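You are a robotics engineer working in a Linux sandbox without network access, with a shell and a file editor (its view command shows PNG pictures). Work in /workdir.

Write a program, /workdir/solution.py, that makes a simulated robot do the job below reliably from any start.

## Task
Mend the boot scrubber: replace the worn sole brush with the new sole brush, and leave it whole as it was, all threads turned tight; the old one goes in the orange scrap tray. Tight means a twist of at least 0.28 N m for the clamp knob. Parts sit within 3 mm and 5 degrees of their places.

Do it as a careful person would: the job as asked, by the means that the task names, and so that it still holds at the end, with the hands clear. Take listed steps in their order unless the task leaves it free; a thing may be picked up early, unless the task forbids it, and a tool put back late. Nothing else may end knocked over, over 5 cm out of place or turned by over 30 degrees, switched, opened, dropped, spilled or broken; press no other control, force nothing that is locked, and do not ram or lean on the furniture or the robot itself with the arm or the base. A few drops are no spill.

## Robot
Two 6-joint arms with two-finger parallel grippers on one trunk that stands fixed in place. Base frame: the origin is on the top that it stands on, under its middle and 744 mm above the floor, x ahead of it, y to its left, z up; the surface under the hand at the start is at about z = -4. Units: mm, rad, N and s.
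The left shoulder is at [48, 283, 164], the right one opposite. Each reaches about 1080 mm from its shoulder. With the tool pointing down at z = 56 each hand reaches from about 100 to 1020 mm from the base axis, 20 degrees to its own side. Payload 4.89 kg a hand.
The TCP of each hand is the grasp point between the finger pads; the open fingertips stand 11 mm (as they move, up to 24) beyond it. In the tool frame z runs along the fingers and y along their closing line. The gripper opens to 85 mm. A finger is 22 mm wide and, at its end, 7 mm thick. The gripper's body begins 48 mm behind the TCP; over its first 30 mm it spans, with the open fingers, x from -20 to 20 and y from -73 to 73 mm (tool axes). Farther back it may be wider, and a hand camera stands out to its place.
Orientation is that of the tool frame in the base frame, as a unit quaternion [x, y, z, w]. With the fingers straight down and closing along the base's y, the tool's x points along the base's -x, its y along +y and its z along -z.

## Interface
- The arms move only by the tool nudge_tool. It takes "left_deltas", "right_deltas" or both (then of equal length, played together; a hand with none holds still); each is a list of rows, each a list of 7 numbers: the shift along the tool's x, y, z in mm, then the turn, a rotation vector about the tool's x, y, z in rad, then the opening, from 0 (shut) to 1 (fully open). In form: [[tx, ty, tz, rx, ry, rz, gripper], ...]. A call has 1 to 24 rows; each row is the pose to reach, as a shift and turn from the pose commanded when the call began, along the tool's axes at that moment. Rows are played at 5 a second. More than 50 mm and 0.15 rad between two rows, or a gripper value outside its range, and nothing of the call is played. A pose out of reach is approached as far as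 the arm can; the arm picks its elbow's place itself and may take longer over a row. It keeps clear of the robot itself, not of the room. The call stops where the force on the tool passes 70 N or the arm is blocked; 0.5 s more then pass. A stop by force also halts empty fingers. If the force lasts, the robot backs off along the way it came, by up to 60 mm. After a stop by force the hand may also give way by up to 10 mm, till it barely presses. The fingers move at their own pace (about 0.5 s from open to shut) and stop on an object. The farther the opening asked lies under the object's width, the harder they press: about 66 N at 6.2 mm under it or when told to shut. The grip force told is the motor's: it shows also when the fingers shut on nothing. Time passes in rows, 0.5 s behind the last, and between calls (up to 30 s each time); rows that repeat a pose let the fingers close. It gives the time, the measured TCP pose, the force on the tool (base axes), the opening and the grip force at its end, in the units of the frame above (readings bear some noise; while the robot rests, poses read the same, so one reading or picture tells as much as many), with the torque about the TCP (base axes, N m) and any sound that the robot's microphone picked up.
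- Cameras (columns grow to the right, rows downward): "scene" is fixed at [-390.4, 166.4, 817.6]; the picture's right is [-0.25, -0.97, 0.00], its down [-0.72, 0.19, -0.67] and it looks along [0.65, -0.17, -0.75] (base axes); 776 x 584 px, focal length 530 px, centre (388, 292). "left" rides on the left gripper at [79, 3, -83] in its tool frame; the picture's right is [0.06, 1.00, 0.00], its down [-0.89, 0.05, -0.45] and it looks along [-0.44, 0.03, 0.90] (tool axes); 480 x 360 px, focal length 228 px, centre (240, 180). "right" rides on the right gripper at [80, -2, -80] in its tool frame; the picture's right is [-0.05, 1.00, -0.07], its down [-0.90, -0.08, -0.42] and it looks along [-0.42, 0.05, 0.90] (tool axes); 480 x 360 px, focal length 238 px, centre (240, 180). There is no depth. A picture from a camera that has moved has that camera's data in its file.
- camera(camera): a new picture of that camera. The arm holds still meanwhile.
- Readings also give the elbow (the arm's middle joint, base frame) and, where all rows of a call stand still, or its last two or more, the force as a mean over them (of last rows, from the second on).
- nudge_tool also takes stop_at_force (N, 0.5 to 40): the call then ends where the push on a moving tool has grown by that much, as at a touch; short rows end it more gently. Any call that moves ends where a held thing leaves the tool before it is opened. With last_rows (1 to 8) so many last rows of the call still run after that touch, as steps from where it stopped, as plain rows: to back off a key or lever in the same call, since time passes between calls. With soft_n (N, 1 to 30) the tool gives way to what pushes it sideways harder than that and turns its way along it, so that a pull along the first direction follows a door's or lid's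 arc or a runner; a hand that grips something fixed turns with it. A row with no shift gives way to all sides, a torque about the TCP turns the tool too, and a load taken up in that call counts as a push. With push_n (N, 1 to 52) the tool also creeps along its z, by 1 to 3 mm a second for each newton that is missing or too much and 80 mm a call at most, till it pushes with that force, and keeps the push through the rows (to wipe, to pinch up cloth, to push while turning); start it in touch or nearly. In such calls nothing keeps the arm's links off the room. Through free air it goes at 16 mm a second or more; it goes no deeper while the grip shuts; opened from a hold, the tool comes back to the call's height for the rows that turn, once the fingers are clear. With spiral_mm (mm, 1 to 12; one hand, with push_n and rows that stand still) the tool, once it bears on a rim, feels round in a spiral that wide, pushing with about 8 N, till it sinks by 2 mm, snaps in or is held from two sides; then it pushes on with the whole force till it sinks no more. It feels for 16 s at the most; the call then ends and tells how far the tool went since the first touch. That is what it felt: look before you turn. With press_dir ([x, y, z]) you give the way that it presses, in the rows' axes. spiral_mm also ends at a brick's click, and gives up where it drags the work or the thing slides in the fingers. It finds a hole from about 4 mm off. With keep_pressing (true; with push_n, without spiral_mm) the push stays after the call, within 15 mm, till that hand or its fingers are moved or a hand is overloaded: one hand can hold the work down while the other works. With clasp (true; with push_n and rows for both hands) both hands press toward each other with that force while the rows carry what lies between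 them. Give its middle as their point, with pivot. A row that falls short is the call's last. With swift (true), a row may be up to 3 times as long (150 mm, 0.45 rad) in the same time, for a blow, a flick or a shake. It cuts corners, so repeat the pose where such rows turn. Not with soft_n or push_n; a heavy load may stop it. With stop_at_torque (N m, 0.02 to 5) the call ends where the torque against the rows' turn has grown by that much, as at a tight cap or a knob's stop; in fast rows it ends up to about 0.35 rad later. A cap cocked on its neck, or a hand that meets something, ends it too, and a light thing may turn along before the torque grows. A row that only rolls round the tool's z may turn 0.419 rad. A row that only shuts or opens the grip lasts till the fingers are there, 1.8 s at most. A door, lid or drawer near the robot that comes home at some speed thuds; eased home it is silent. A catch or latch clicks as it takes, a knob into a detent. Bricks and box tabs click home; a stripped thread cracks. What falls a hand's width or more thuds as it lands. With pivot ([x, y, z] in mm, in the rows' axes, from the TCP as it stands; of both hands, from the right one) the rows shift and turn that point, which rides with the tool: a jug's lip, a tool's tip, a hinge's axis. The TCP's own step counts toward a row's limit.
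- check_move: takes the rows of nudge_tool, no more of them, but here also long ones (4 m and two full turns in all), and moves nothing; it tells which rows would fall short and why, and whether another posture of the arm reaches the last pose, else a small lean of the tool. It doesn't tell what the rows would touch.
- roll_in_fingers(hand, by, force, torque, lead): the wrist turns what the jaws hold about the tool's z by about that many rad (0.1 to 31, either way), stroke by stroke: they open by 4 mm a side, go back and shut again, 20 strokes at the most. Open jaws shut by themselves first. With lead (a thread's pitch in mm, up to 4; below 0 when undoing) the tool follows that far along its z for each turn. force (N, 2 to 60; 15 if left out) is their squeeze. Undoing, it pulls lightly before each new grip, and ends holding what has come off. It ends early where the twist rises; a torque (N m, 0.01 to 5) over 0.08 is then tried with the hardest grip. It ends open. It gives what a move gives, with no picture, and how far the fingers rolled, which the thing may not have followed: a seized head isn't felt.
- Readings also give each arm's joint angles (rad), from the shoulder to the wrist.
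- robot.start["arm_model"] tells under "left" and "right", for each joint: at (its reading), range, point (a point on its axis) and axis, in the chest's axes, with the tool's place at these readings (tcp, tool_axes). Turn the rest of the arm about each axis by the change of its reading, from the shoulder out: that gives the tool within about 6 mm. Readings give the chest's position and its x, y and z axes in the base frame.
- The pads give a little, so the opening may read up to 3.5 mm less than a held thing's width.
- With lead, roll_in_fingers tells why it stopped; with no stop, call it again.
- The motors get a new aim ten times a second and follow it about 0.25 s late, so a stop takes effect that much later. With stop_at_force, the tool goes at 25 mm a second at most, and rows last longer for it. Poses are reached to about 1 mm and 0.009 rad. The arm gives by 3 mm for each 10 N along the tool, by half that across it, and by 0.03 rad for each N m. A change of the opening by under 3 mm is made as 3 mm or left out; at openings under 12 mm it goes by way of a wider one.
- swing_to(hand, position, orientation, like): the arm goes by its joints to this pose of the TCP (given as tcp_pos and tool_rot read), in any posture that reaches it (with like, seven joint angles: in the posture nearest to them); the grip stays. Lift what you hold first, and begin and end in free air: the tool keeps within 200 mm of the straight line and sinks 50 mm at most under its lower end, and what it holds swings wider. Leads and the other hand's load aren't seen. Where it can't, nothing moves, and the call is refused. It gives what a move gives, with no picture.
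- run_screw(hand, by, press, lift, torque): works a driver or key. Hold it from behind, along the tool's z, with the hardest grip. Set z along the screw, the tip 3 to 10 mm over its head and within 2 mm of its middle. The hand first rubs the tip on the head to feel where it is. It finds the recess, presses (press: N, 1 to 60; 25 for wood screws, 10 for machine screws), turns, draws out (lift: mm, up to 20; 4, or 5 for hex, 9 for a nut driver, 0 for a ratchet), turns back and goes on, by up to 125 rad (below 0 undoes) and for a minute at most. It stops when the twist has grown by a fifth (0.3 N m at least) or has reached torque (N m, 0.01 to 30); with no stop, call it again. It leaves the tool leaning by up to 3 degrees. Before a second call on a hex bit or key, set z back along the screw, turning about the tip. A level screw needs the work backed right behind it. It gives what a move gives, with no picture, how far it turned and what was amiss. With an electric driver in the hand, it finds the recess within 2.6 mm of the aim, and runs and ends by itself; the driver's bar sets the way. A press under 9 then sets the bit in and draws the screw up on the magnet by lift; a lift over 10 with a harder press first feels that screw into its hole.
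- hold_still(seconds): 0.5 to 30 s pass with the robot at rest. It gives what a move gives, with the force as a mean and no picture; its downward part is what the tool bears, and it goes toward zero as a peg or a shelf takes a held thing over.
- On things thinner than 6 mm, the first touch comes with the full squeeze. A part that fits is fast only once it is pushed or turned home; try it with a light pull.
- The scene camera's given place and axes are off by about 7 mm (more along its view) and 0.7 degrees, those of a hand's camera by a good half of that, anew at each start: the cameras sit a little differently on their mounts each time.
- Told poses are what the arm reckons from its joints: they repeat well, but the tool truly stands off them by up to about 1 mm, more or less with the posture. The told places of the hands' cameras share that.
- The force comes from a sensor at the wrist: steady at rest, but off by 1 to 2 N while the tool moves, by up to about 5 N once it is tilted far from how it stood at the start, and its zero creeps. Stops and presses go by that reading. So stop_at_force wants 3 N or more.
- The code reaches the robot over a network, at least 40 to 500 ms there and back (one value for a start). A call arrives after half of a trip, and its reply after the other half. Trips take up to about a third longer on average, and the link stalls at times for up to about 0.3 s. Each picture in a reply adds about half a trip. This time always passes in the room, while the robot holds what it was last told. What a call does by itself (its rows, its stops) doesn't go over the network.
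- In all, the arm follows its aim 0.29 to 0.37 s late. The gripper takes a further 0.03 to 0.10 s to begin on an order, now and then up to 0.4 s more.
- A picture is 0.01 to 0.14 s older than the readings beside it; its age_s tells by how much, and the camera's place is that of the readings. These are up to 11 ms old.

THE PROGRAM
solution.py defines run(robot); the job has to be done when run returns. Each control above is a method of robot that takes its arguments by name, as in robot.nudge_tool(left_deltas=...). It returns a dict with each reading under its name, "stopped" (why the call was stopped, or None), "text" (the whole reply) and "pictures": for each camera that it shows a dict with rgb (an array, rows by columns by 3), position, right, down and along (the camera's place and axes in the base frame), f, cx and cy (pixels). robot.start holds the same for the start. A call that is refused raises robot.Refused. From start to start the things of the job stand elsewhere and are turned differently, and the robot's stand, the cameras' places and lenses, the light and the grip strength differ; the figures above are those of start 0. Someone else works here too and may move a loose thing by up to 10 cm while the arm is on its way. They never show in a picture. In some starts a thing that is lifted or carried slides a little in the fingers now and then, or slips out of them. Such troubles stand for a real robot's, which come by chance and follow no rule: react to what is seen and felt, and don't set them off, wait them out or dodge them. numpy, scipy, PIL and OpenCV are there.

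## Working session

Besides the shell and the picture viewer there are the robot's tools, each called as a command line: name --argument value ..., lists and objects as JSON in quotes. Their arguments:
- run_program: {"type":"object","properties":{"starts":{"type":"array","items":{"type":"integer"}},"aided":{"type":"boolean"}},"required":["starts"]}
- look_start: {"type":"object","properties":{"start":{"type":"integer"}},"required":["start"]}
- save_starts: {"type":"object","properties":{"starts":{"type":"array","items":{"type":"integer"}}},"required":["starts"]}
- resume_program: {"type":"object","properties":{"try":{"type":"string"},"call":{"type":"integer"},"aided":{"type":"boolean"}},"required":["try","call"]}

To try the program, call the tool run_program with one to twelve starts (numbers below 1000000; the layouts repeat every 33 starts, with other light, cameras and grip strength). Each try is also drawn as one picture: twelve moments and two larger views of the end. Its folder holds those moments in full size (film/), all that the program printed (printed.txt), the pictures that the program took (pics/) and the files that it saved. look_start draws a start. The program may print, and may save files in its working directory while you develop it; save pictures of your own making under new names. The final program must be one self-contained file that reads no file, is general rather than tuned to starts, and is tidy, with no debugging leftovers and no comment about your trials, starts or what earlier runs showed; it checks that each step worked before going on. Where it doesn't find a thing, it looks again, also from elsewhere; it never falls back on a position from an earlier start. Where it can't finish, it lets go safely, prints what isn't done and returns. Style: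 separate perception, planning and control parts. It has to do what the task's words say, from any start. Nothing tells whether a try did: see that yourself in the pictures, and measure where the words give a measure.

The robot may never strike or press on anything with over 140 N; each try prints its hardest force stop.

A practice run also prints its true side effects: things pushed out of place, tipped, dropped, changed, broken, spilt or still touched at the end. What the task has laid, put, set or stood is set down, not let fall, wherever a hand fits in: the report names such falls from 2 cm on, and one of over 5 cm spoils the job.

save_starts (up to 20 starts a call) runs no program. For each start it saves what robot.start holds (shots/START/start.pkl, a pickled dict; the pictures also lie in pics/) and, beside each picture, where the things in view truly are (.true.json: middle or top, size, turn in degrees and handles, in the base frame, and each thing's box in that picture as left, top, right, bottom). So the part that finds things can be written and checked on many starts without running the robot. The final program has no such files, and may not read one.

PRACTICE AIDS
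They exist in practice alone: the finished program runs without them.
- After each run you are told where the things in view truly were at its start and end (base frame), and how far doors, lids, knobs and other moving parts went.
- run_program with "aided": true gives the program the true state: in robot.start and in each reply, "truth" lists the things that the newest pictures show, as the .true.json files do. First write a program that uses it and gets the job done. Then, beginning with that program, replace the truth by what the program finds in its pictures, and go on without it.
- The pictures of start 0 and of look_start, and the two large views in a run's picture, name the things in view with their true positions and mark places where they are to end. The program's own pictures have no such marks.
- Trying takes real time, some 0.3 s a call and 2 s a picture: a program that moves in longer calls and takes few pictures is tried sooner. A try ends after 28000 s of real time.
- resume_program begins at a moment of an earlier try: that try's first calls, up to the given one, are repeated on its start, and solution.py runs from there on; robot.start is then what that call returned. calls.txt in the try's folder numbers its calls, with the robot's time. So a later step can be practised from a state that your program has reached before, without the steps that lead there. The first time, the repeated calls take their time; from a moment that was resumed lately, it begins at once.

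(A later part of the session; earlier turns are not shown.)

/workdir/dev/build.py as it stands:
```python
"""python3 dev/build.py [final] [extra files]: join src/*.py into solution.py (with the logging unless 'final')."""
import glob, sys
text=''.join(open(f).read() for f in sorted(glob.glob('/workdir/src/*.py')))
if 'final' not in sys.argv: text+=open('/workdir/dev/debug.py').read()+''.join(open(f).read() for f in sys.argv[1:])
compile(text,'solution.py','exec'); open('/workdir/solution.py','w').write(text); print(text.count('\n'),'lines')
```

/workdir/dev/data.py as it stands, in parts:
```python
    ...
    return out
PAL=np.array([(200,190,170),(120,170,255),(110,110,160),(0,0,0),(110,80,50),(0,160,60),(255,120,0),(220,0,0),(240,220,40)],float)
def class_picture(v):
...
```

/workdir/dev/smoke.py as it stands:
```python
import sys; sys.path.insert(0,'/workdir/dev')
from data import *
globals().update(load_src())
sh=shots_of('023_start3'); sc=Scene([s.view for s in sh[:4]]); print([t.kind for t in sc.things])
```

```bash
cd /workdir && cat src/g_job.py
```

```text
class Mender:
    """Does the job: takes the scrubber apart, swaps the sole brush and builds it up again."""
    SURVEY = (((330, 170, 390), 0.0), ((250, 230, 410), 0.45), ((300, 170, 490), 0.2), ((330, 240, 390), -0.25))
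    ATTEMPTS = 9

    def __init__(self, robot):
        self.link = Link(robot)
        self.arms = [Arm(self.link, side) for side in SIDES]
        self.scene = self.planner = None
        self.to_do = ["take the scrubber apart", "put the worn brush in the tray", "fit the new brush",
                      "put the scrubber together and tighten the knobs"]

    # Looking

    def look(self, arm):
        picture = self.link.call("camera", camera=arm.side)["pictures"][arm.side]
        body = np.concatenate([other.body()[:Kinematics.FOREARM if other is arm else None] for other in self.arms])
        return View(picture, arm.lens, arm.tool, arm.width, body + (0, 0, 0, 11))

    def look_at_load(self, arm):
        """Take a picture, and learn from it how the held part now hangs."""
        view = self.look(arm)
        arm.grip = replace(arm.grip, tool=inverse(self.scene.track_held(view, arm.carried).frame) @ arm.tool)
        return view

    def look_at(self, target, distance, arms=None, **options):
        """Take a free hand to where it sees the target, and a picture from there; None if there is no such place."""
        arms = [arm for arm in arms or self.arms if arm.load is None]
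        for arm, tool, sight in self.planner.viewpoints(arms, target, distance, **options)[:4]:
            if self.go(arm, tool, FULL_OPENING, sight):
                return self.look(arm)
        return None

    def overview(self):
        """Look from high up till the table, the leaflet and the scrubber are found."""
        move_together(self.link, self.arms, [shifted(arm.tool, max(400 - arm.tool[2, 3], 0) * Z) for arm in self.arms])
        views = []
        for left_over, (position, pitch) in zip(range(len(self.SURVEY))[::-1], self.SURVEY):
            move_together(self.link, self.arms, [pose(np.multiply(position, (1, arm.kinematics.sign, 1)), pointing_down(0, pitch))
                                                 for arm in self.arms])
            views += [self.look(arm) for arm in self.arms]
            try:
                if len(views) > len(self.arms):
                    return Scene(views, needs_leaflet=left_over > 0), views
            except Trouble as trouble:
                print(f"Looking again: {trouble}.")
        raise Trouble("the scrubber is nowhere to be seen")

    def survey(self):
        """Find the tray and the new brush as well, and calibrate both hand cameras on the scrubber."""
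        scene, views = self.overview()
        self.scene, self.planner = scene, Planner(scene, self.arms)
        tray, brush = Thing("tray", np.eye(4)), Thing("new brush", np.eye(4))
        scene.discover(views, tray)
        for arm, yaws in itertools.product(self.arms, ((1.2, 1.6, 2.0), (-1.2, -1.6, -2.0))):
            views += filter(None, [self.look_at(scene.base.middle, 240, [arm], yaws=yaws)])
        scene.refit_assembly(views[2:], calibrate=True)
        brush.scale = scene.base.scale
        for thing in (tray, brush):
            if not scene.discover(views, thing):
                self.find(thing, views)
        return tray, brush

    def look_around(self, spot):
        """Views of a spot from three sides."""
        views = (self.look_at(spot + 40 * Z, 270, yaws=side + np.array([0, -0.5, 0.5]), pitches=(-0.15, 0.2, 0.55))
                 for side in (0, 2.1, -2.1))
        return list(filter(None, views))

    def find(self, thing, views, spots=()):
        """Look closely for a thing at these spots, then where its colours show, then where no view has reached."""
        scene, views, examined, visited = self.scene, list(views), [], []
        scene.remove(thing)

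        def first_new(candidates, done):
            return [spot for spot in candidates if all(np.linalg.norm(spot - other) > 80 for other in done)][:1]

        for _ in range(12):
            likely = first_new([*spots, *scene.hints(views, thing)], examined)
            if likely:
                examined += likely
                close = self.look_around(likely[0])
                if close and scene.identify(close, thing, likely[0]):
                    return
                views += close
            else:
                hidden = first_new(scene.hiding_places(views), visited)
                if not hidden:
                    break
                visited += hidden
                views += filter(None, [self.look_at(hidden[0], 330)])
        raise Trouble(f"the {thing.kind} is nowhere to be seen")

    def find_again(self, thing):
        self.find(thing, [], [np.append(thing.middle[:2], self.scene.ground.height)])

    # Moving parts

    def go(self, arm, goal, opening, reserved):
        """Take a hand to the goal, with the other arm out of its way; tell whether there was a way."""
        journey = self.planner.journey(arm, goal, arm.width if arm.load else opening, reserved)
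        if journey is not None:
            back, aside, onward = journey
            arm.travel(back, opening)
            self.planner.rival(arm).travel(aside)
            arm.travel(onward, opening)
        return journey is not None

    def hover(self, arm, tool, height, opening):
        """Take a hand to this height above a pose."""
        goal = shifted(tool, height * (Z if arm.part else way_out(tool)))
        if not self.go(arm, goal, opening, self.planner.reserved(arm, tool, goal, arm.load)):
            raise Trouble(f"there is no free way for the {arm.side} arm")

    def reach_for(self, part, arm, grip):
        """Bring the open fingers round a part, looking at it on the way; return the force felt in free air."""
        scene, height = self.scene, HANDLING[part.kind].hover
        planned, tool = part.frame, part.frame @ grip.tool
        way = way_out(tool)
        wide = self.planner.clearance(arm, [shifted(tool, height * way)], FULL_OPENING).min() > 5
        self.hover(arm, tool, height, FULL_OPENING if wide else grip.opening)
        if not scene.track([self.look(arm)], part):
            raise Trouble(f"the {part.kind} is not where it was")
        part.frame, seen = part.like(planned), part.middle
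        goal = shifted(tool, seen - part.at(planned).middle) if part.kind == "knob" else part.frame @ grip.tool
        if not coincide(goal, tool, 13):
            raise Trouble(f"the {part.kind} has been moved")
        clear = ((part.points(1e3) - goal[:3, 3]) @ way).max() + 8 + fingertip_reach(grip.opening)
        arm.settle(shifted(goal, clear * way), grip.opening)
        free_force = arm.reading("force")
        if arm.move(goal, stride=5, stop_at_force=7):
            raise Trouble(f"the fingers met something on their way to the {part.kind}")
        if part not in scene.assembly and scene.track([self.look(arm)], part) and np.linalg.norm(part.middle - seen) > 8:
            raise Trouble(f"the {part.kind} has been moved")
        return free_force

    def take(self, part, arm, grip):
        """Grip a part and lift it clear; a knob on its stud is unscrewed first."""
        scene, handling = self.scene, HANDLING[part.kind]
        self.planner.missed.append(part.frame @ grip.tool)
        free_force = self.reach_for(part, arm, grip)
        if part in scene.assembly and part.kind == "knob":
            self.knob_turner(arm, grip, free_force).undo()
        squeeze(arm, grip)
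        self.planner.missed.clear()
        scene.remove(part)
        arm.part, arm.grip = part, grip
        way = way_out(part.frame @ grip.tool, laden=True)
        freed, lifted = (shifted(arm.aim, rise * way) for rise in (handling.depth * part.scale + 4, handling.hover))
        on_table = part.frame[2, 3] < scene.ground.height + 4 and tilt_of(part.frame) < 0.05
        if not on_table and arm.move(freed, stride=5, stop_at_force=handling.weight + 25):
            raise Trouble(f"the {part.kind} sticks")
        arm.move(lifted)
        sag = arm.carried.bottom
        self.look_at_load(arm)
        sag -= arm.carried.bottom
        if sag > 2:
            arm.feel(sag, handling.weight + 25)

    def knob_turner(self, arm, grip, free_force):
        low, high = self.planner.roll_range(arm, arm.aim[:3, 3], grip.opening)
        if high - low < 0.5:
            raise Trouble("there is no room to turn the knob")
        return KnobTurner(arm, grip, (low, high), free_force)

    def line_up(self, arm, places, host):
        """Hold the part over one of its places, and see there how it hangs and where the host stands."""
        scene, part = self.scene, arm.part
        for _ in range(3):
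            target = self.planner.delivery(arm, arm.aim, part, arm.grip, places(), scene.parts_of(host))
            if target is None:
                break
            self.hover(arm, target @ arm.grip.tool, HANDLING[part.kind].hover, 0.0)
            view = self.look_at_load(arm)
            if host is None:
                return target
            before = host.frame
            if not scene.track([view], host, [arm.carried]) and host is not scene.base:
                scene.remove(host)
                raise Trouble(f"the {host.kind} is not where it was")
            if coincide(before, host.frame, 10):
                return host.frame @ inverse(before) @ target
        raise Trouble(f"the {part.kind} cannot be put down with this grip")

    def put(self, arm, places, host=None):
        """Bring the held part to one of its places and let go of it there."""
        scene, part, handling = self.scene, arm.part, HANDLING[arm.part.kind]
        mounting = host is scene.base
        target = self.line_up(arm, places, host)
        tool = target @ arm.grip.tool
        arm.settle(shifted(tool, (handling.depth * part.scale + 10 if mounting else 45) * Z))
        free_force = arm.reading("force")
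        if mounting:
            insert(arm, tool[2, 3])
            offset = (arm.tool - tool)[:3, 3] * (1, 1, 0)
            if np.linalg.norm(offset) > 4:
                scene.set_assembly([shifted(other.frame, offset) for other in scene.assembly])
                target = shifted(target, offset)
        elif not lower_onto(arm, tool[2, 3], handling.weight + 3, 10) or arm.tool[2, 3] > tool[2, 3] + handling.slack + 6:
            scene.ground.bare &= ~scene.ground.footprints([part.at(target)])
            raise Trouble(f"the {part.kind} found no proper footing")
        scene.add(part, target, mounting)
        arm.part = None
        if mounting and part.kind == "knob":
            grip = grips_of(part)[0]
            self.knob_turner(arm, grip, free_force).run_down((arm.grip.tool - grip.tool)[2, 3])
        arm.set_opening(arm.grip.release)
        arm.move(shifted(arm.aim, handling.hover * way_out(arm.aim)))
        if tilt_of(target) > 0.1 or not scene.track([self.look(arm)], part) or np.linalg.norm(part.middle - part.at(target).middle) > 15:
            raise Trouble(f"the {part.kind} has not stayed as it was put")

    def back_off(self):
        """After trouble: lift the hands out of the work, and set down what they hold."""
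        for arm in self.arms:
            arm.aim = arm.tool
            way = Z if arm.part else way_out(arm.aim)
            rises = np.arange(0, min(self.scene.ground.height + 260 - arm.aim[2, 3], 140), 10)
            rise = max((rise for rise in rises if arm.kinematics.solve(shifted(arm.aim, rise * way))[1]), default=0)
            if rise > 10 and arm.part is None:
                arm.set_opening(max(arm.opening, min(arm.width + 8, FULL_OPENING)))
            with suppress(OutOfReach):
                if rise > 10 and arm.move(shifted(arm.aim, rise * way), stride=5, stop_at_force=30):
                    raise Trouble(f"the {arm.side} hand is caught")
            if arm.part:
                self.put(arm, lambda: self.planner.parking(arm.part, arm.aim[:3, 3]))

    def bring(self, part, places, host=None):
        """Move a part to one of its places, on the host or else on the table; try again after trouble."""
        scene, planner, troubled = self.scene, self.planner, False
        for _ in range(self.ATTEMPTS):
            try:
                if troubled:
                    self.back_off()
                    self.find_again(part)
                    if host and host not in scene.things:
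                        self.find_again(host)
                    if host and scene.holds(host, part):
                        return
                troubled = False
                plan = planner.transfer(part, places(), scene.parts_of(host))
                if plan:
                    self.take(part, plan.arm, plan.grip)
                    self.put(plan.arm, places, host)
                    return
                plan = planner.detour(part, places(), scene.parts_of(host))
                if plan is None:
                    raise Trouble(f"neither hand can take the {part.kind}")
                self.take(part, plan.arm, plan.grip)
                self.put(plan.arm, lambda: plan.targets)
            except Trouble as trouble:
                print(f"Trying again: {trouble}.")
                troubled = True
        raise Trouble(f"the {part.kind} could not be moved to its place")

    def park(self, part):
        origin = part.frame[:3, 3]
        self.bring(part, lambda: self.planner.parking(part, origin))

    def scrap(self, part, tray):
        self.bring(part, lambda: [tray.frame @ flat_pose(0, y, 4, yaw) for y in (0, -12, 12) for yaw in (-np.pi / 2, np.pi / 2)], tray)

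    def mount(self, part):
        lift = THREAD_LENGTH * (part.kind == "knob")
        self.bring(part, lambda: part.at(shifted(self.scene.seat_of(part), lift * Z)).alike(), self.scene.base)

    def mend(self):
        tray, new = self.survey()
        worn, *cover = self.scene.assembly[1:]
        new.seat = worn.seat
        self.planner.book_parking(cover)
        for part in reversed(cover):
            self.park(part)
            self.planner.booked.pop(part, None)
        self.to_do.pop(0)
        self.scrap(worn, tray)
        self.to_do.pop(0)
        self.mount(new)
        self.to_do.pop(0)
        for part in cover:
            self.mount(part)
        self.to_do.pop(0)

    def let_go(self, arm):
        """Lower the held part onto whatever is under it, and open the fingers."""
        arm.aim = arm.tool
        arm.feel(self.scene.ground.height - arm.aim[2, 3], HANDLING[arm.part.kind].weight + 3)
        arm.part = None
        arm.set_opening(arm.grip.release)

    def withdraw(self):
        """Set down whatever is held, and take the hands well clear."""
        for attempt in range(4 if self.planner else 0):
            try:
                for arm in self.arms:
                    if arm.part and attempt > 1:
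                        self.let_go(arm)
                self.back_off()
                for arm in self.arms:
                    for rest, body in self.planner.rests(arm, self.planner.rival(arm).body()):
                        if self.go(arm, rest, arm.opening, body):
                            break
                return
            except Trouble as trouble:
                print(f"While letting go: {trouble}.")


def run(robot):
    mender = Mender(robot)
    try:
        mender.mend()
    except Trouble as trouble:
        print(f"Stopped because {trouble}. Not done: {'; '.join(mender.to_do)}.")
    mender.withdraw()
```

```bash
cd /workdir && cat src/f_skills.py src/e_arm.py && grep -n "COLOUR" src/b_parts.py src/c_perception.py | head -20
```

```text
LEAD = 1.25 / (2 * np.pi)
THREAD_ANGLE = 8 * 2 * np.pi
BITE, TIGHT = 0.15, 0.28


def squeeze(arm, grip):
    """Shut the fingers and check that they hold what was meant."""
    arm.set_opening(0.0)
    if not grip.fits(arm.width):
        arm.set_opening(grip.opening)
        raise Trouble("the fingers did not close on the part")


def lower_onto(arm, height, force, slack):
    """Lower the tool to a height, slowly at the end and at most by the slack beyond; tell whether it met something."""
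    above = arm.aim[2, 3] - height
    if above > 10 and arm.feel(8 - above, force + 2):
        return True
    return arm.feel(height - slack - arm.aim[2, 3], force, stride=2.0)


def insert(arm, height):
    """Lower the held part into its seat, feeling round for the way in where it bears on a rim or a stud."""
    handling = HANDLING[arm.part.kind]
    rim, force = height + handling.depth * arm.part.scale, handling.weight + 5
    for attempt in range(4):
        touched = attempt == 0 and lower_onto(arm, rim, force, 5) or lower_onto(arm, height, force, 8)
        level = arm.tool[2, 3]
        if touched and level < height + handling.slack:
            return
        if not touched or attempt == 3:
            break
        arm.play([arm.aim] * 2, push_n=force + 2, spiral_mm=6, press_dir=(arm.aim[:3, :3].T @ -Z).tolist())
        if arm.tool[2, 3] > level - 2:
            break
    raise Trouble(f"the {arm.part.kind} did not go into its place")


class KnobTurner:
    """Turns a knob on its stud in strokes, and keeps the hand centred on it by the force that it feels.

    The grip is kept gentle, since a hard one shakes the scrubber so that it creeps along with the knob.
    """
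    PULL, GENTLE_GRIP, FULL_SQUEEZE = 3.0, 21.0, 6.0

    def __init__(self, arm, grip, yaws, free_force):
        self.arm, self.grip, self.yaws, self.free_force = arm, grip, yaws, free_force
        self.gentle = grip.width - 4.5

    @property
    def yaw(self):
        return np.mean(self.yaws) + wrapped(yaw_of(self.arm.aim) + np.pi - np.mean(self.yaws))

    def regrip(self, yaw, squeeze=0.0, sink=0.0):
        """Let go, roll to the yaw, take hold again (by the squeeze more than gently) and give way to any side force."""
        arm = self.arm
        back = [shifted(tool, -sink * Z) for tool in [arm.aim] + arm.rolled(yaw - self.yaw)]
        reply = arm.play(back + back[-1:] * 4, [self.grip.release] * (len(back) + 1) + [self.gentle - squeeze] * 3)
        if not self.grip.fits(arm.width):
            raise Trouble("the knob is not between the fingers")
        if not squeeze:
            self.gentle += np.clip((arm.reading("grip_force") - self.GENTLE_GRIP) / 15, -1.5, 1.5)
        push = (reply[f"{arm.side}_mean force"] - self.free_force) * (1, 1, 0)
        if np.linalg.norm(push) > 3.5:
            arm.play([shifted(arm.aim, np.clip(0.12 * push, -1.5, 1.5))])

    def undo(self):
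        """Break the knob loose, and turn it anticlockwise till it follows a light pull."""
        arm, (low, high) = self.arm, self.yaws
        turned = 0.0
        while turned < 2 * THREAD_ANGLE:
            stubborn = turned == 0 or turned > THREAD_ANGLE
            angle = high - low if turned else 0.5
            self.regrip(low, self.FULL_SQUEEZE * stubborn, self.PULL * (turned > 0))
            stroke = arm.rolled(angle, LEAD * angle + self.PULL / 2, Arm.ROLL if turned else 0.25)
            reply = arm.play(stroke + [shifted(stroke[-1], self.PULL / 2 * Z)] * 3)
            turned += angle
            if self.free_force[2] - reply[f"{arm.side}_mean force"][2] < 3 and arm.reading("grip_force") > 10:
                pulled = arm.aim
                if not arm.feel(4, 4, stride=2.0):
                    return
                arm.play([pulled])
        raise Trouble("a knob does not come off its stud")

    def run_down(self, sink):
        """Take the knob deeper by the sink, turn it clockwise till it begins to bite, and tighten it."""
        arm, (low, high) = self.arm, self.yaws
        turned = 0.0
        while turned < 1.5 * THREAD_ANGLE:
            self.regrip(high, sink=0 if turned else sink)
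            stopped = arm.play(arm.rolled(low - high, LEAD * (low - high), 0.3), stop_at_torque=BITE)["stopped"]
            turned += high - self.yaw + 0.2 * bool(stopped)
            twist = self.tighten() if stopped else 0.0
            if twist > BITE:
                if turned < 0.3 * THREAD_ANGLE:
                    raise Trouble("a knob came tight before it was down")
                if twist > TIGHT:
                    return
                break
        raise Trouble("a knob does not come tight")

    def tighten(self):
        """Turn on in small steps till the twist is well over tight, gripping harder if the pads slip; return the twist."""
        arm, (low, high) = self.arm, self.yaws
        torques, squeeze = np.zeros((2, 3)), 0.0
        for steps in (12, 6, 6, 6):
            for step in range(steps):
                if step == 0 or self.yaw - low < 0.1:
                    self.regrip(min(high, self.yaw + 1.6), squeeze)
                arm.play(arm.rolled(-0.07))
                torques = np.vstack([torques, arm.reading("torque")])
                if np.median(torques[-3:, 2]) > 2 * TIGHT:
                    return np.median(torques[-3:, 2])
            if np.median(torques[-5:, 2]) < BITE / 2:
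                break
            shaking = np.median(np.linalg.norm(torques[-5:, :2], axis=1)) > 0.7
            squeeze += -0.7 if shaking else self.FULL_SQUEEZE / 3
        return np.median(torques[-5:, 2])


# =============================================================================
# Control
# =============================================================================

class Link:
    """The robot together with its newest readings."""

    def __init__(self, robot):
        self.robot, self.readings = robot, dict(robot.start)

    def call(self, control, **arguments):
        try:
            reply = getattr(self.robot, control)(**arguments)
        except self.robot.Refused as refusal:
            raise Trouble(f"the robot refused a move ({refusal})") from refusal
        self.readings.update(reply)
        return reply


class Arm:
    """One arm: where it was last told to be, what it holds, and its plain moves."""
    ROWS, STRIDE, TWIST, ROLL = 21, 46.0, 0.14, 0.41

    def __init__(self, link, side):
        self.link, self.side, self.lens = link, side, Lens()
        self.kinematics = Kinematics(link.readings["arm_model"][side], np.array(link.readings["chest position"]))
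        self.aim, self.opening = self.tool, min(self.width, FULL_OPENING)
        self.part = self.grip = None
        self.refused = []

    @property
    def load(self):
        """The held part in the tool frame."""
        return self.part and self.part.at(inverse(self.grip.tool))

    @property
    def carried(self):
        """The held part where it is now."""
        return self.part.at(self.tool @ self.load.frame)

    def reading(self, name):
        return np.array(self.link.readings[f"{self.side}_{name}"], float)

    @property
    def tool(self):
        return pose(self.reading("tcp_pos"), Rotation.from_quat(self.reading("tool_rot")).as_matrix())

    @property
    def width(self):
        return float(self.reading("width"))

    def spheres(self, tools, opening, load=None):
        """The spheres of the arm, hand and load at each tool pose, and which poses are in reach."""
        carried = hand_spheres(opening)
        if load is not None:
            carried = np.concatenate([carried, np.pad(load.hull_points(), ((0, 0), (0, 1)), constant_values=1)])
        postures, reached = self.kinematics.solve(tools)
        return self.kinematics.spheres(postures, carried), reached

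    def body(self):
        return self.spheres(self.tool, self.width, self.load)[0][0]

    def play(self, tools, openings=None, **options):
        """Play poses as the rows of one call.  Only the stops asked for in the options may end it early."""
        openings = np.broadcast_to(self.opening if openings is None else openings, len(tools))
        rows = [np.concatenate([*step_between(self.aim, tool), [np.clip(opening / FULL_OPENING, 0, 1)]]).tolist()
                for tool, opening in zip(tools, openings)]
        reply = self.link.call("nudge_tool", **{f"{self.side}_deltas": rows}, **options)
        stopped = reply["stopped"]
        short = "out of reach" in reply["text"] and not stopped and not coincide(self.tool, tools[-1], 3)
        self.refused += tools[-1:] * short
        self.opening = float(openings[-1])
        self.aim = self.tool if stopped or short or "push_n" in options else tools[-1]
        if self.part and ("left the tool" in (stopped or "") or not self.grip.fits(self.width)):
            self.part.frame = self.carried.frame
            lost, self.part = self.part, None
            raise Trouble(f"the {lost.kind} slipped out of the fingers")
        if short:
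            raise OutOfReach(f"the {self.side} arm did not get where it was sent")
        if stopped and not options:
            raise Trouble(f"the {self.side} arm was stopped ({stopped})")
        return reply

    def follow(self, tools, opening=None, **options):
        """Play any number of poses; tell whether a stop ended them."""
        return any(self.play(tools[first:first + self.ROWS], opening, **options)["stopped"]
                   for first in range(0, len(tools), self.ROWS))

    def travel(self, legs, opening=None):
        """Follow finely spaced legs of a route in rows that are as long as allowed."""
        tools = [self.aim]
        for leg in legs:
            for tool, following in zip(leg, leg[1:] + [None]):
                ahead = (np.inf, np.inf) if following is None else gap_between(tools[-1], following)
                if (ahead[0] > self.STRIDE or ahead[1] > self.TWIST) and not coincide(tools[-1], tool, 0.1):
                    tools += straight_line(tools[-1], tool, self.STRIDE, self.TWIST)
        self.follow(tools[1:], opening)

    def move(self, goal, opening=None, stride=30.0, **options):
        return self.follow(straight_line(self.aim, goal, stride, self.TWIST), opening, **options)

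    def settle(self, goal, opening=None):
        """Move through free air till the measured pose is the goal."""
        for _ in range(3):
            self.aim = self.tool
            self.move(goal, opening)
            distance, angle = gap_between(self.tool, goal)
            if distance < 0.6 and angle < 0.006:
                break

    def feel(self, rise, force, stride=5.0):
        """Move up or down till the push grows by the force; tell whether it did."""
        return self.move(shifted(self.aim, rise * Z), stride=stride, stop_at_force=force)

    def set_opening(self, opening):
        self.play([self.aim] * 2, opening)

    def rolled(self, angle, rise=0.0, stride=ROLL):
        """Poses that roll the tool anticlockwise, as seen from above, while it rises."""
        count = int(np.ceil(abs(angle) / stride))
        return [self.aim @ flat_pose(0, 0, -rise * k / count, -angle * k / count) for k in range(1, count + 1)]


def move_together(link, arms, goals):
    """Take both open hands in straight lines to their goals."""
    steps = [np.concatenate(step_between(arm.tool, goal)) for arm, goal in zip(arms, goals)]
    count = max(len(straight_line(arm.tool, goal, Arm.STRIDE, Arm.TWIST)) for arm, goal in zip(arms, goals))
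    reply = link.call("nudge_tool", **{f"{arm.side}_deltas": [(step * k / count).tolist() + [1.0] for k in range(1, count + 1)]
                                       for arm, step in zip(arms, steps)})
    for arm in arms:
        arm.aim, arm.opening = arm.tool, FULL_OPENING
    if reply["stopped"]:
        raise Trouble(f"the arms were stopped ({reply['stopped']})")


src/c_perception.py:7:COLOURS = {
src/c_perception.py:19:COLOUR_INDEX = {name: index for index, name in enumerate(COLOURS)}
src/c_perception.py:20:COLOUR_INDEX.update(bristle=COLOUR_INDEX["black"], robot=COLOUR_INDEX["black"], brass=COLOUR_INDEX["wood"])
src/c_perception.py:21:DARK = np.isin(list(COLOURS), ("grey", "black", "worn"))
src/c_perception.py:22:KINSHIP = np.float32(np.maximum(np.eye(len(COLOURS)), 0.7 * np.outer(DARK, DARK)))
src/c_perception.py:32:    for usual, spread in COLOURS.values():
src/c_perception.py:40:    return np.tensordot(KINSHIP, [*(odds / total), (paper + odds[COLOUR_INDEX["steel"]]) / (paper + total)], 1)
src/c_perception.py:45:    return np.array([COLOUR_INDEX[solid.colour] for solid in solids] + [COLOUR_INDEX["table"]])
```

```bash
cd /workdir && sed -i 's/(220,0,0),(240,220,40)\],float)/(220,0,0),(240,220,40),(255,255,255)],float)/' dev/data.py && ls runs | tail -30 && (timeout 560 python3 dev/sim.py runs/029_* runs/027_start{0,4,7,8} > /tmp/sim1.txt 2>&1 & timeout 560 python3 dev/sim.py runs/028_* runs/025_start{1,3,6} runs/027_start9 > /tmp/sim2.txt 2>&1; wait); cat /tmp/sim1.txt /tmp/sim2.txt
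```

```text
028_start11
028_start12
028_start13
028_start14
028_start15
028_start16
028_start17
028_start18
028_start19
028_start2
028_start5
029_start14
029_start20
029_start21
029_start22
029_start23
029_start24
029_start25
029_start26
029_start27
029_start28
029_start29
029_start30
030_start30
031_start0
031_start1
031_start2
031_start3
032_start23
033_start23
029_start14 OK   666 rows 25s kn:r (5.6) kn:r (5.6) si:r si:l fr:l wo:r ne:r fr:l si:r si:r kn:r (5.6) kn:r (5.6)
029_start20 OK   738 rows 16s kn:r (5.6) kn:l (5.6) si:l si:l fr:r wo:l ne:r fr:r si:l si:l kn:l (5.6) kn:r (5.6)
029_start21 OK   695 rows 15s kn:r (5.6) kn:l (5.6) si:r si:r fr:l wo:l ne:r fr:l si:r si:r kn:l (5.6) kn:r (5.6)
029_start22 OK   743 rows 16s kn:r (5.6) kn:l (5.6) si:r si:l fr:r wo:r ne:r100 fr:r si:l si:r kn:l (5.6) kn:r (5.6)
029_start23 OK   653 rows 10s kn:r (5.6) kn:l (5.6) si:r si:l fr:r wo:l ne:r fr:r si:l si:r kn:l (5.6) kn:r (5.6)
029_start24 OK   787 rows 12s kn:r (5.6) kn:l (5.6) si:l si:l fr:r wo:l ne:r fr:r si:l si:r kn:l (5.6) kn:r (5.6)
029_start25 OK   677 rows 15s kn:r (5.6) kn:r (5.6) si:r si:l fr:r wo:l ne:r fr:r si:l si:r kn:r (5.6) kn:r (5.6)
029_start26 OK   664 rows 16s kn:l (5.6) kn:l (5.6) si:r si:l fr:r wo:l ne:r100 fr:r si:l si:r kn:l (5.6) kn:l (5.6)
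029_start27 OK   751 rows 12s kn:r (5.6) kn:r (5.6) si:r si:l fr:r wo:l ne:r fr:r si:l si:r kn:r (5.6) kn:r (5.6)
029_start28 OK   673 rows 11s kn:r (5.6) kn:r (5.6) si:r si:l fr:l wo:l ne:r fr:l si:l si:r kn:r (5.6) kn:r (5.6)
029_start29 OK   735 rows 13s kn:r (5.6) kn:l (5.6) si:r si:l fr:r96 wo:l ne:r fr:r96 si:l si:r kn:l (5.6) kn:r (5.6)
029_start30 OK   729 rows 16s kn:l (5.6) kn:r (5.6) si:r si:l fr:l wo:l ne:r fr:l si:l si:r kn:r (5.6) kn:l (5.6)
027_start0 OK   700 rows 14s kn:r (5.6) kn:r (5.6) si:r si:l fr:r wo:l ne:r100 fr:r si:l si:r kn:r (5.6) kn:r (5.6)
027_start4 OK   675 rows 12s kn:r (5.6) kn:l (5.6) si:r si:l fr:r96 wo:l ne:r fr:r96 si:l si:r kn:l (5.6) kn:r (5.6)
027_start7 OK   665 rows 16s kn:r (5.6) kn:l (5.6) si:r si:r fr:l wo:l ne:r fr:l si:r si:r kn:l (5.6) kn:r (5.6)
027_start8 OK   665 rows 15s kn:r (5.6) kn:l (5.6) si:r si:l fr:l wo:l ne:l fr:l si:l si:r kn:l (5.6) kn:r (5.6)
028_start10 OK   705 rows 12s kn:r (5.6) kn:l (5.6) si:r si:r fr:l wo:r ne:l200 fr:l si:r si:r kn:l (5.6) kn:r (5.6)
028_start11 OK   671 rows 16s kn:r (5.6) kn:l (5.6) si:r si:l fr:l wo:l ne:r fr:l si:l si:r kn:l (5.6) kn:r (5.6)
028_start12 OK   696 rows 15s kn:r (5.6) kn:l (5.6) si:r si:r fr:l wo:l ne:r fr:l si:r si:r kn:l (5.6) kn:r (5.6)
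028_start13 OK   730 rows 18s kn:r (5.6) kn:l (5.6) si:r si:l fr:r wo:l ne:l fr:r si:l si:r kn:l (5.6) kn:r (5.6)
028_start14 OK   664 rows 25s kn:r (5.6) kn:r (5.6) si:r si:l fr:l wo:r ne:r fr:l si:r si:r kn:r (5.6) kn:r (5.6)
028_start15 OK   623 rows 16s kn:r (5.6) kn:r (5.6) si:r si:l fr:l wo:l ne:r fr:l si:l si:r kn:r (5.6) kn:r (5.6)
028_start16 OK   718 rows 13s kn:r (5.6) kn:l (5.6) si:r si:r fr:l wo:l ne:r fr:l si:r si:r kn:l (5.6) kn:r (5.6)
028_start17 OK   670 rows 12s kn:r (5.6) kn:r (5.6) si:r si:l fr:l wo:l ne:r fr:l si:l si:r kn:r (5.6) kn:r (5.6)
028_start18 OK   653 rows 13s kn:r (5.6) kn:l (5.6) si:r si:r fr:l wo:l ne:r fr:l si:r si:r kn:l (5.6) kn:r (5.6)
028_start19 OK   872 rows 17s kn:r (5.6) kn:r (5.6) si:l si:l fr:r96 wo:l ne:l fr:r96 si:l si:l kn:r (5.6) kn:r (5.6)
028_start2 OK   873 rows 14s kn:l (5.6) kn:l (5.6) si:r si:l fr:r wo:l ne:r fr:r si:l si:r kn:l (5.6) kn:l (5.6)
028_start5 OK   837 rows 20s kn:r (5.6) kn:l (5.6) si:r si:l fr:r wo:l ne:l fr:r si:l si:r kn:l (5.6) kn:r (5.6)
025_start1 OK   694 rows 12s kn:r (5.6) kn:l (5.6) si:r si:l fr:l wo:l ne:r fr:l si:l si:r kn:l (5.6) kn:r (5.6)
025_start3 OK   737 rows 17s kn:r (5.6) kn:l (5.6) si:r si:l fr:l96 wo:l ne:l fr:l96 si:l si:r kn:l (5.6) kn:r (5.6)
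025_start6 OK   820 rows 18s kn:r (5.6) kn:l (5.6) si:r si:l fr:l wo:r ne:l200 fr:l si:l si:r kn:l (5.6) kn:r (5.6)
027_start9 OK   684 rows 13s kn:r (5.6) kn:l (5.6) si:r si:r fr:l wo:l ne:r100 fr:l si:r si:r kn:l (5.6) kn:r (5.6)
```

```bash
cd /workdir && python3 dev/build.py && timeout 500 python3 dev/smoke.py 2>&1 | tail -5; cp -r src src_034; cat dev/debug.py | head -80
```

```text
2002 lines
['mast', 'leaflet', 'base', 'worn brush', 'frame', 'side brush', 'side brush', 'knob', 'knob']


# ---- development aids (appended by dev/build.py only) ----
import pickle as _pk, time as _tm, traceback as _tb
np.set_printoptions(precision=1, suppress=True, linewidth=200)
_LOG = []; _VIEWS = []; _S = {'n': 0, 'truth': [], 't': 0}
_NAME = {'base':'scrubber base','new brush':'new sole brush','worn brush':'worn sole brush','frame':'scraper frame','side brush':'side brush','knob':'clamp knob','tray':'scrap tray','leaflet':'scrubber leaflet'}
def _log(*a): _S.get('quiet') or _LOG.append(f"[{_S['n']} {_S['t']:.0f}s] " + ' '.join(str(x) for x in a))
_print = print
def print(*a): _log('PRINT', *a); _print(f"[{_S['n']}]", *a)
def _err(t):
    c = [x for x in _S['truth'] if x['name'] == _NAME.get(t.kind) and 'centre' in x]
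    if not c: return f"{t.kind} at {t.middle} yaw {np.degrees(yaw_of(t.frame)):.1f} tilt {np.degrees(tilt_of(t.frame)):.1f}"
    x = min(c, key=lambda x: np.linalg.norm(x['centre'] - t.middle))
    return f"{t.kind} err {t.middle - x['centre']} yaw {np.degrees(wrapped(yaw_of(t.frame) - np.radians(x['yaw']), 2*np.pi/SYMMETRY.get(t.kind,1))):.1f} tilt {np.degrees(tilt_of(t.frame)):.1f}/{x.get('tilt')} true {x['centre']} {x['yaw']}"
def _wrap(cls, name, before=None, after=None):
    f = getattr(cls, name)
    def g(self, *a, **k):
        if before: before(self, *a, **k)
        t = _tm.process_time(); r = f(self, *a, **k); _S['dt'] = _tm.process_time() - t
        if after: after(self, r, *a, **k)
        return r
    setattr(cls, name, g)
def _called(self, r, control, **k):
    _S['n'] += 1; _S['t'] = r.get('t', _S['t'])
    if control == 'camera':
        _S['truth'] = r.get('truth') or []; return
    for side in SIDES:
        if side + '_deltas' in k and control != 'check_move':
            rows = k[side + '_deltas']; o = {a: b for a, b in k.items() if 'deltas' not in a and a != 'press_dir'}
            extra = [l[:150] for l in r['text'].split('\n') if 'out of reach' in l or 'first touch' in l or 'ound' in l or 'heard' in l]
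            _log('  .', side[0], len(rows), np.array(rows[-1][:3]), f"rz {rows[-1][5]:.2f} g {rows[-1][6]*85:.0f}", o or '', '->', r[side+'_tcp_pos'], 'F', r.get(side+'_mean force', r[side+'_force']), 'T', r[side+'_torque'], 'w', r[side+'_width'], r[side+'_grip_force'], (r['stopped'] or '')[:45], *extra)
_wrap(Link, 'call', after=_called)
_vi = View.__init__
def _view(self, picture, lens, tool, opening, body):
    _vi(self, picture, lens, tool, opening, body); self.n = _S['n']; _S['last'] = dict(n=_S['n'], picture={k: v for k, v in picture.items() if k != 'rgb'}, tool=tool, opening=opening, body=np.float32(body), error=lens.error.copy(), colour=lens.table_colour.copy(), truth=_S['truth'])
View.__init__ = _view
def _looked(self, v, arm):
    d = _S['last']; d['side'] = arm.side; d['load'] = arm.part and (arm.load.kind, arm.load.frame, arm.load.scale)
    d['things'] = [(t.kind, t.frame, t.scale, t in self.scene.assembly, t.seat, t.stretch) for t in self.scene.things] if self.scene else []
    d['tools'] = [a.tool for a in self.arms]
    _VIEWS.append(d); _log('look', arm.side)
_wrap(Mender, 'look', after=_looked)
_wrap(Scene, 'track', after=lambda s, r, v, t, *a, **k: _log('track', r, _err(t), 'sup %.2f %.0f' % support(v, t, s.besides(t))))
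_wrap(Scene, 'discover', after=lambda s, r, v, t, *a, **k: _log('discover', r, _err(t), 'sup %.2f %.0f' % support(v, t, s.besides(t)), '%.1fs' % _S['dt']))
_wrap(Scene, 'identify', after=lambda s, r, v, t, *a, **k: _log('identify', r, len(v), 'seated' * (t in s.assembly), _err(t), 'sup %.2f %.0f' % support(v, t, s.besides(t)), '%.1fs' % _S['dt']))
_wrap(Planner, 'stopovers', before=lambda *a: _S.update(quiet=True), after=lambda s, r, *a: (_S.update(quiet=False), _log('stopovers', len(r))))
_wrap(Planner, 'detour', after=lambda s, r, p, *a: _log('DETOUR', p.kind, r and 'left %.0f' % np.degrees(tilt_of(r.target)), '%.1fs' % _S['dt']))
_wrap(Scene, 'track_assembly', after=lambda s, r, v, *a, **k: _log(' assembly', r, _err(s.base), 'len %.1f' % (290 * s.base.scale), 'sup %.2f %.0f' % support(v, s.base, s.besides(s.base))))
_wrap(Scene, 'track_held', after=lambda s, r, v, t: _log('held', _err(t).split('true')[0], *(('SLID', (r.middle - t.middle) @ v.tool[:3, :3], _err(r), 'sup %.2f %.0f' % support([v], r, s.things)) if r is not t else ())))
_wrap(Planner, 'transfer', after=lambda s, r, p, *a, **k: _log('PLAN', p.kind, r and (r.arm.side, r.grip.tool[:3, 3], 'cost %.0f' % r.grip.cost, 'to', r.target[:3, 3]), '%.1fs' % _S['dt']))
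_wrap(Planner, 'journey', after=lambda s, r, arm, goal, *a, **k: _log(' journey', arm.side, goal[:3, 3], r and [[len(l) for l in x] for x in r], '%.1fs' % _S['dt']))
_run = run
def run(robot):
    try: _run(robot)
    except Exception: _print(_tb.format_exc()[-900:])
    finally:
        open('log.txt', 'w').write('\n'.join(_LOG) + '\n'); _pk.dump(_VIEWS, open('views.pkl', 'wb'))
```

run_program --starts '[23,24,30,31,32,39,34,36]' --aided true

```text
start 23: the program ran to its end; ended at 1223 s after 451 calls; force stops 0; side effects: none; picture: runs/034_start23/film.png
truly, at the start (base frame, mm): scrubber base middle [213.0, -28.0, 56.0], turned -63.0 degrees; new sole brush middle [258.0, -285.0, 16.0], turned 20.0 degrees; scraper frame middle [213.0, -28.0, 37.0], turned -63.0 degrees; side brush middle [177.0, 44.0, 61.0], turned -63.0 degrees; side brush middle [249.0, -100.0, 61.0], turned 117.0 degrees; clamp knob middle [169.0, 58.0, 112.0], turned 54.0 degrees; clamp knob middle [257.0, -115.0, 111.0], turned 80.0 degrees; worn sole brush middle [213.0, -28.0, 27.0], turned -63.0 degrees; orange scrap tray top [369.0, 260.0, 1.0], turned -66.0 degrees; scrubber leaflet middle [491.0, -112.0, 122.0], turned -81.0 degrees; scrap tray middle [369.0, 260.0, 15.0], turned -66.0 degrees
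truly, at the end (base frame, mm): scrubber base middle [202.0, -25.0, 56.0], turned -66.0 degrees; new sole brush middle [202.0, -25.0, 27.0], turned -66.0 degrees; scraper frame middle [201.0, -25.0, 37.0], turned -67.0 degrees; side brush middle [169.0, 48.0, 61.0], turned -67.0 degrees; side brush middle [234.0, -99.0, 61.0], turned 114.0 degrees; clamp knob middle [163.0, 64.0, 109.0], turned 86.0 degrees; clamp knob middle [241.0, -114.0, 109.0], turned -84.0 degrees; worn sole brush middle [370.0, 261.0, 20.0], turned -156.0 degrees; scrap tray middle [369.0, 260.0, 15.0], turned -66.0 degrees; scrubber leaflet middle [491.0, -112.0, 122.0], turned -81.0 degrees
[301] Trying again: the left arm was stopped (stopped in row 1 (left hand): the held thing left the tool; the commanded pose is now the measured one).
[334] Trying again: the left arm was stopped (stopped in row 17 (left hand): the held thing left the tool; the commanded pose is now the measured one).

start 24: the program ran to its end; ended at 933 s after 421 calls; force stops 0; side effects: none; picture: runs/034_start24/film.png
truly, at the start (base frame, mm): scrubber base middle [222.0, -14.0, 54.0], turned -95.0 degrees; new sole brush middle [408.0, -16.0, 12.0], turned -101.0 degrees; scraper frame middle [222.0, -14.0, 35.0], turned -95.0 degrees; side brush middle [229.0, 69.0, 60.0], turned -95.0 degrees; side brush middle [216.0, -97.0, 60.0], turned 85.0 degrees; clamp knob middle [230.0, 86.0, 111.0], turned 162.0 degrees; clamp knob middle [214.0, -114.0, 110.0], turned 101.0 degrees; worn sole brush middle [222.0, -14.0, 24.0], turned -95.0 degrees; orange scrap tray top [326.0, 245.0, -3.0], turned -82.0 degrees; scrubber leaflet middle [592.0, -47.0, 119.0], turned -96.0 degrees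; scrap tray middle [326.0, 245.0, 11.0], turned -82.0 degrees
truly, at the end (base frame, mm): scrubber base middle [221.0, -14.0, 54.0], turned -95.0 degrees; new sole brush middle [221.0, -15.0, 24.0], turned 86.0 degrees; scraper frame middle [221.0, -14.0, 35.0], turned -95.0 degrees; side brush middle [227.0, 69.0, 59.0], turned -95.0 degrees; side brush middle [215.0, -96.0, 59.0], turned 85.0 degrees; clamp knob middle [230.0, 86.0, 109.0], turned 16.0 degrees; clamp knob middle [213.0, -114.0, 109.0], turned -106.0 degrees; worn sole brush middle [327.0, 247.0, 16.0], turned 7.0 degrees; orange scrap tray top [326.0, 245.0, -3.0], turned -82.0 degrees; scrap tray middle [326.0, 245.0, 11.0], turned -82.0 degrees
[228] Trying again: the side brush has been moved.

start 30: the program ran to its end; ended at 606 s after 262 calls; force stops 0; side effects: bs side0 is still touched; picture: runs/034_start30/film.png
truly, at the start (base frame, mm): scrubber base middle [251.0, -14.0, 55.0], turned -79.0 degrees; new sole brush middle [405.0, -286.0, 10.0], turned -52.0 degrees; scraper frame middle [251.0, -14.0, 34.0], turned -79.0 degrees; side brush middle [234.0, 72.0, 60.0], turned -79.0 degrees; side brush middle [268.0, -100.0, 60.0], turned 101.0 degrees; clamp knob middle [230.0, 90.0, 114.0], turned 114.0 degrees; clamp knob middle [272.0, -118.0, 115.0], turned -179.0 degrees; worn sole brush middle [251.0, -14.0, 22.0], turned -79.0 degrees; scrubber leaflet middle [577.0, -11.0, 122.0], turned -77.0 degrees; scrap tray middle [292.0, 221.0, 8.0], turned -88.0 degrees
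truly, at the end (base frame, mm): scrubber base middle [251.0, -14.0, 55.0], turned -79.0 degrees; new sole brush middle [251.0, -13.0, 22.0], turned -79.0 degrees; scraper frame middle [251.0, -15.0, 34.0], turned -79.0 degrees; side brush middle [325.0, 423.0, 154.0], turned -90.0 degrees; side brush middle [324.0, -424.0, 31.0], turned 30.0 degrees; clamp knob middle [100.0, -150.0, 2.0], turned 48.0 degrees; clamp knob middle [251.0, -276.0, 2.0], turned -121.0 degrees; worn sole brush middle [292.0, 223.0, 15.0], turned 1.0 degrees; orange scrap tray top [292.0, 221.0, -6.0], turned -88.0 degrees; scrap tray middle [292.0, 221.0, 8.0], turned -88.0 degrees
[135] Trying again: the frame slipped out of the fingers.
[236] Trying again: the side brush slipped out of the fingers.
[259] Trying again: the left arm did not get where it was sent.
[260] Trying again: the side brush cannot be put down with this grip.
[260] Trying again: the side brush cannot be put down with this grip.
[260] Trying again: the side brush cannot be put down with this grip.
[260] Trying again: the side brush cannot be put down with this grip.
[260] Trying again: the side brush cannot be put down with this grip.
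[260] Trying again: the side brush cannot be put down with this grip.
[260] Trying again: the side brush cannot be put down with this grip.
[260] Stopped because the side brush could not be moved to its place. Not done: put the scrubber together and tighten the knobs.
[260] While letting go: the side brush cannot be put down with this grip.
[260] While letting go: the side brush cannot be put down with this grip.
[261] While letting go: the left arm did not get where it was sent.
[262] While letting go: the left arm did not get where it was sent.

start 31: the program ran to its end; ended at 890 s after 367 calls; force stops 0; side effects: none; picture: runs/034_start31/film.png
truly, at the start (base frame, mm): scrubber base middle [285.0, 20.0, 60.0], turned -88.0 degrees; new sole brush middle [223.0, -311.0, 16.0], turned 84.0 degrees; scraper frame middle [285.0, 20.0, 39.0], turned -88.0 degrees; side brush middle [281.0, 108.0, 66.0], turned -88.0 degrees; side brush middle [289.0, -68.0, 66.0], turned 92.0 degrees; clamp knob middle [280.0, 126.0, 119.0], turned 93.0 degrees; clamp knob middle [289.0, -86.0, 119.0], turned 138.0 degrees; worn sole brush middle [285.0, 20.0, 28.0], turned -88.0 degrees; orange scrap tray top [347.0, 276.0, 0.0], turned -102.0 degrees; scrubber leaflet middle [522.0, -59.0, 123.0], turned -94.0 degrees; scrap tray middle [347.0, 276.0, 13.0], turned -102.0 degrees
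truly, at the end (base frame, mm): scrubber base middle [284.0, 20.0, 60.0], turned -88.0 degrees; new sole brush middle [284.0, 20.0, 28.0], turned -88.0 degrees; scraper frame middle [285.0, 20.0, 39.0], turned -88.0 degrees; side brush middle [279.0, 108.0, 66.0], turned -87.0 degrees; side brush middle [287.0, -68.0, 66.0], turned 93.0 degrees; clamp knob middle [279.0, 126.0, 118.0], turned -23.0 degrees; clamp knob middle [289.0, -87.0, 118.0], turned -22.0 degrees; worn sole brush middle [349.0, 277.0, 20.0], turned -12.0 degrees; orange scrap tray top [347.0, 276.0, 0.0], turned -102.0 degrees; scrap tray middle [347.0, 276.0, 13.0], turned -102.0 degrees
[203] Trying again: the frame slipped out of the fingers.

start 32: the program ran to its end; ended at 922 s after 357 calls; force stops 0; side effects: none; picture: runs/034_start32/film.png
truly, at the start (base frame, mm): scrubber base middle [269.0, -69.0, 61.0], turned -81.0 degrees; new sole brush middle [247.0, -307.0, 18.0], turned 6.0 degrees; scraper frame middle [269.0, -69.0, 41.0], turned -81.0 degrees; side brush middle [256.0, 14.0, 67.0], turned -81.0 degrees; side brush middle [281.0, -153.0, 67.0], turned 99.0 degrees; clamp knob middle [253.0, 32.0, 120.0], turned 9.0 degrees; clamp knob middle [284.0, -170.0, 119.0], turned -176.0 degrees; worn sole brush middle [269.0, -69.0, 30.0], turned -81.0 degrees; orange scrap tray top [450.0, 224.0, 3.0], turned -112.0 degrees; scrubber leaflet middle [554.0, -164.0, 137.0], turned -99.0 degrees; scrap tray middle [450.0, 224.0, 18.0], turned -112.0 degrees
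truly, at the end (base frame, mm): scrubber base middle [268.0, -69.0, 61.0], turned -81.0 degrees; new sole brush middle [268.0, -69.0, 30.0], turned -81.0 degrees; scraper frame middle [269.0, -70.0, 41.0], turned -82.0 degrees; side brush middle [257.0, 14.0, 67.0], turned -81.0 degrees; side brush middle [280.0, -154.0, 67.0], turned 98.0 degrees; clamp knob middle [253.0, 32.0, 117.0], turned 2.0 degrees; clamp knob middle [284.0, -170.0, 117.0], turned 137.0 degrees; worn sole brush middle [452.0, 225.0, 23.0], turned -22.0 degrees; orange scrap tray top [450.0, 224.0, 3.0], turned -112.0 degrees; scrubber leaflet middle [554.0, -164.0, 137.0], turned -99.0 degrees; scrap tray middle [450.0, 224.0, 18.0], turned -112.0 degrees

start 39: the program ran to its end; ended at 911 s after 358 calls; force stops 0; side effects: none; picture: runs/034_start39/film.png
truly, at the start (base frame, mm): scrubber base middle [259.0, -138.0, 63.0], turned -120.0 degrees; new sole brush middle [256.0, -428.0, 18.0], turned 120.0 degrees; scraper frame middle [259.0, -138.0, 42.0], turned -120.0 degrees; side brush middle [303.0, -62.0, 68.0], turned -120.0 degrees; side brush middle [215.0, -215.0, 68.0], turned 60.0 degrees; clamp knob middle [312.0, -46.0, 123.0], turned 25.0 degrees; clamp knob middle [206.0, -230.0, 121.0], turned -120.0 degrees; worn sole brush middle [259.0, -138.0, 30.0], turned -120.0 degrees; orange scrap tray top [274.0, 140.0, 2.0], turned -87.0 degrees; scrubber leaflet middle [586.0, -139.0, 124.0], turned -93.0 degrees
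truly, at the end (base frame, mm): scrubber base middle [258.0, -139.0, 63.0], turned -120.0 degrees; new sole brush middle [259.0, -139.0, 30.0], turned 60.0 degrees; scraper frame middle [257.0, -139.0, 42.0], turned -120.0 degrees; side brush middle [302.0, -63.0, 68.0], turned -120.0 degrees; side brush middle [214.0, -215.0, 68.0], turned 59.0 degrees; clamp knob middle [312.0, -47.0, 121.0], turned 157.0 degrees; clamp knob middle [205.0, -231.0, 121.0], turned -139.0 degrees; worn sole brush middle [270.0, 139.0, 22.0], turned -177.0 degrees; orange scrap tray top [274.0, 140.0, 2.0], turned -87.0 degrees
[196] Trying again: the frame has been moved.

start 34: the program ran to its end; ended at 832 s after 344 calls; force stops 0; side effects: none; picture: runs/034_start34/film.png
truly, at the start (base frame, mm): scrubber base middle [283.0, -62.0, 63.0], turned -105.0 degrees; new sole brush middle [320.0, -336.0, 17.0], turned -8.0 degrees; scraper frame middle [283.0, -62.0, 42.0], turned -105.0 degrees; side brush middle [306.0, 27.0, 69.0], turned -105.0 degrees; side brush middle [260.0, -150.0, 69.0], turned 75.0 degrees; clamp knob middle [311.0, 45.0, 125.0], turned 71.0 degrees; clamp knob middle [255.0, -169.0, 125.0], turned 100.0 degrees; worn sole brush middle [283.0, -62.0, 30.0], turned -105.0 degrees; orange scrap tray top [468.0, 198.0, 0.0], turned -92.0 degrees; scrubber leaflet middle [617.0, -165.0, 135.0], turned -94.0 degrees; scrap tray middle [468.0, 198.0, 13.0], turned -92.0 degrees
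truly, at the end (base frame, mm): scrubber base middle [286.0, -68.0, 63.0], turned -104.0 degrees; new sole brush middle [287.0, -68.0, 30.0], turned -104.0 degrees; scraper frame middle [288.0, -69.0, 42.0], turned -104.0 degrees; side brush middle [309.0, 21.0, 69.0], turned -105.0 degrees; side brush middle [265.0, -156.0, 69.0], turned 76.0 degrees; clamp knob middle [313.0, 39.0, 124.0], turned -69.0 degrees; clamp knob middle [259.0, -175.0, 124.0], turned -7.0 degrees; worn sole brush middle [467.0, 198.0, 21.0], turned -2.0 degrees; orange scrap tray top [468.0, 198.0, 0.0], turned -92.0 degrees; scrap tray middle [468.0, 198.0, 13.0], turned -92.0 degrees

start 36: the program ran to its end; ended at 849 s after 350 calls; force stops 0; side effects: none; picture: runs/034_start36/film.png
truly, at the start (base frame, mm): scrubber base middle [155.0, -44.0, 58.0], turned -101.0 degrees; new sole brush middle [12.0, -265.0, 12.0], turned -22.0 degrees; scraper frame middle [155.0, -44.0, 37.0], turned -101.0 degrees; side brush middle [172.0, 46.0, 64.0], turned -101.0 degrees; side brush middle [137.0, -135.0, 64.0], turned 79.0 degrees; clamp knob middle [176.0, 64.0, 121.0], turned -48.0 degrees; clamp knob middle [134.0, -153.0, 122.0], turned -94.0 degrees; worn sole brush middle [155.0, -44.0, 25.0], turned -101.0 degrees; orange scrap tray top [300.0, 190.0, -5.0], turned -113.0 degrees; scrubber leaflet middle [422.0, -252.0, 119.0], turned -118.0 degrees; scrap tray middle [300.0, 190.0, 8.0], turned -113.0 degrees
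truly, at the end (base frame, mm): scrubber base middle [154.0, -44.0, 58.0], turned -101.0 degrees; new sole brush middle [154.0, -45.0, 25.0], turned -101.0 degrees; scraper frame middle [153.0, -44.0, 37.0], turned -101.0 degrees; side brush middle [171.0, 45.0, 64.0], turned -101.0 degrees; side brush middle [135.0, -134.0, 64.0], turned 79.0 degrees; clamp knob middle [175.0, 65.0, 119.0], turned 124.0 degrees; clamp knob middle [133.0, -153.0, 119.0], turned 123.0 degrees; worn sole brush middle [304.0, 190.0, 16.0], turned -23.0 degrees; orange scrap tray top [300.0, 190.0, -5.0], turned -113.0 degrees; scrubber leaflet middle [422.0, -252.0, 119.0], turned -118.0 degrees; scrap tray middle [300.0, 190.0, 8.0], turned -113.0 degrees
```

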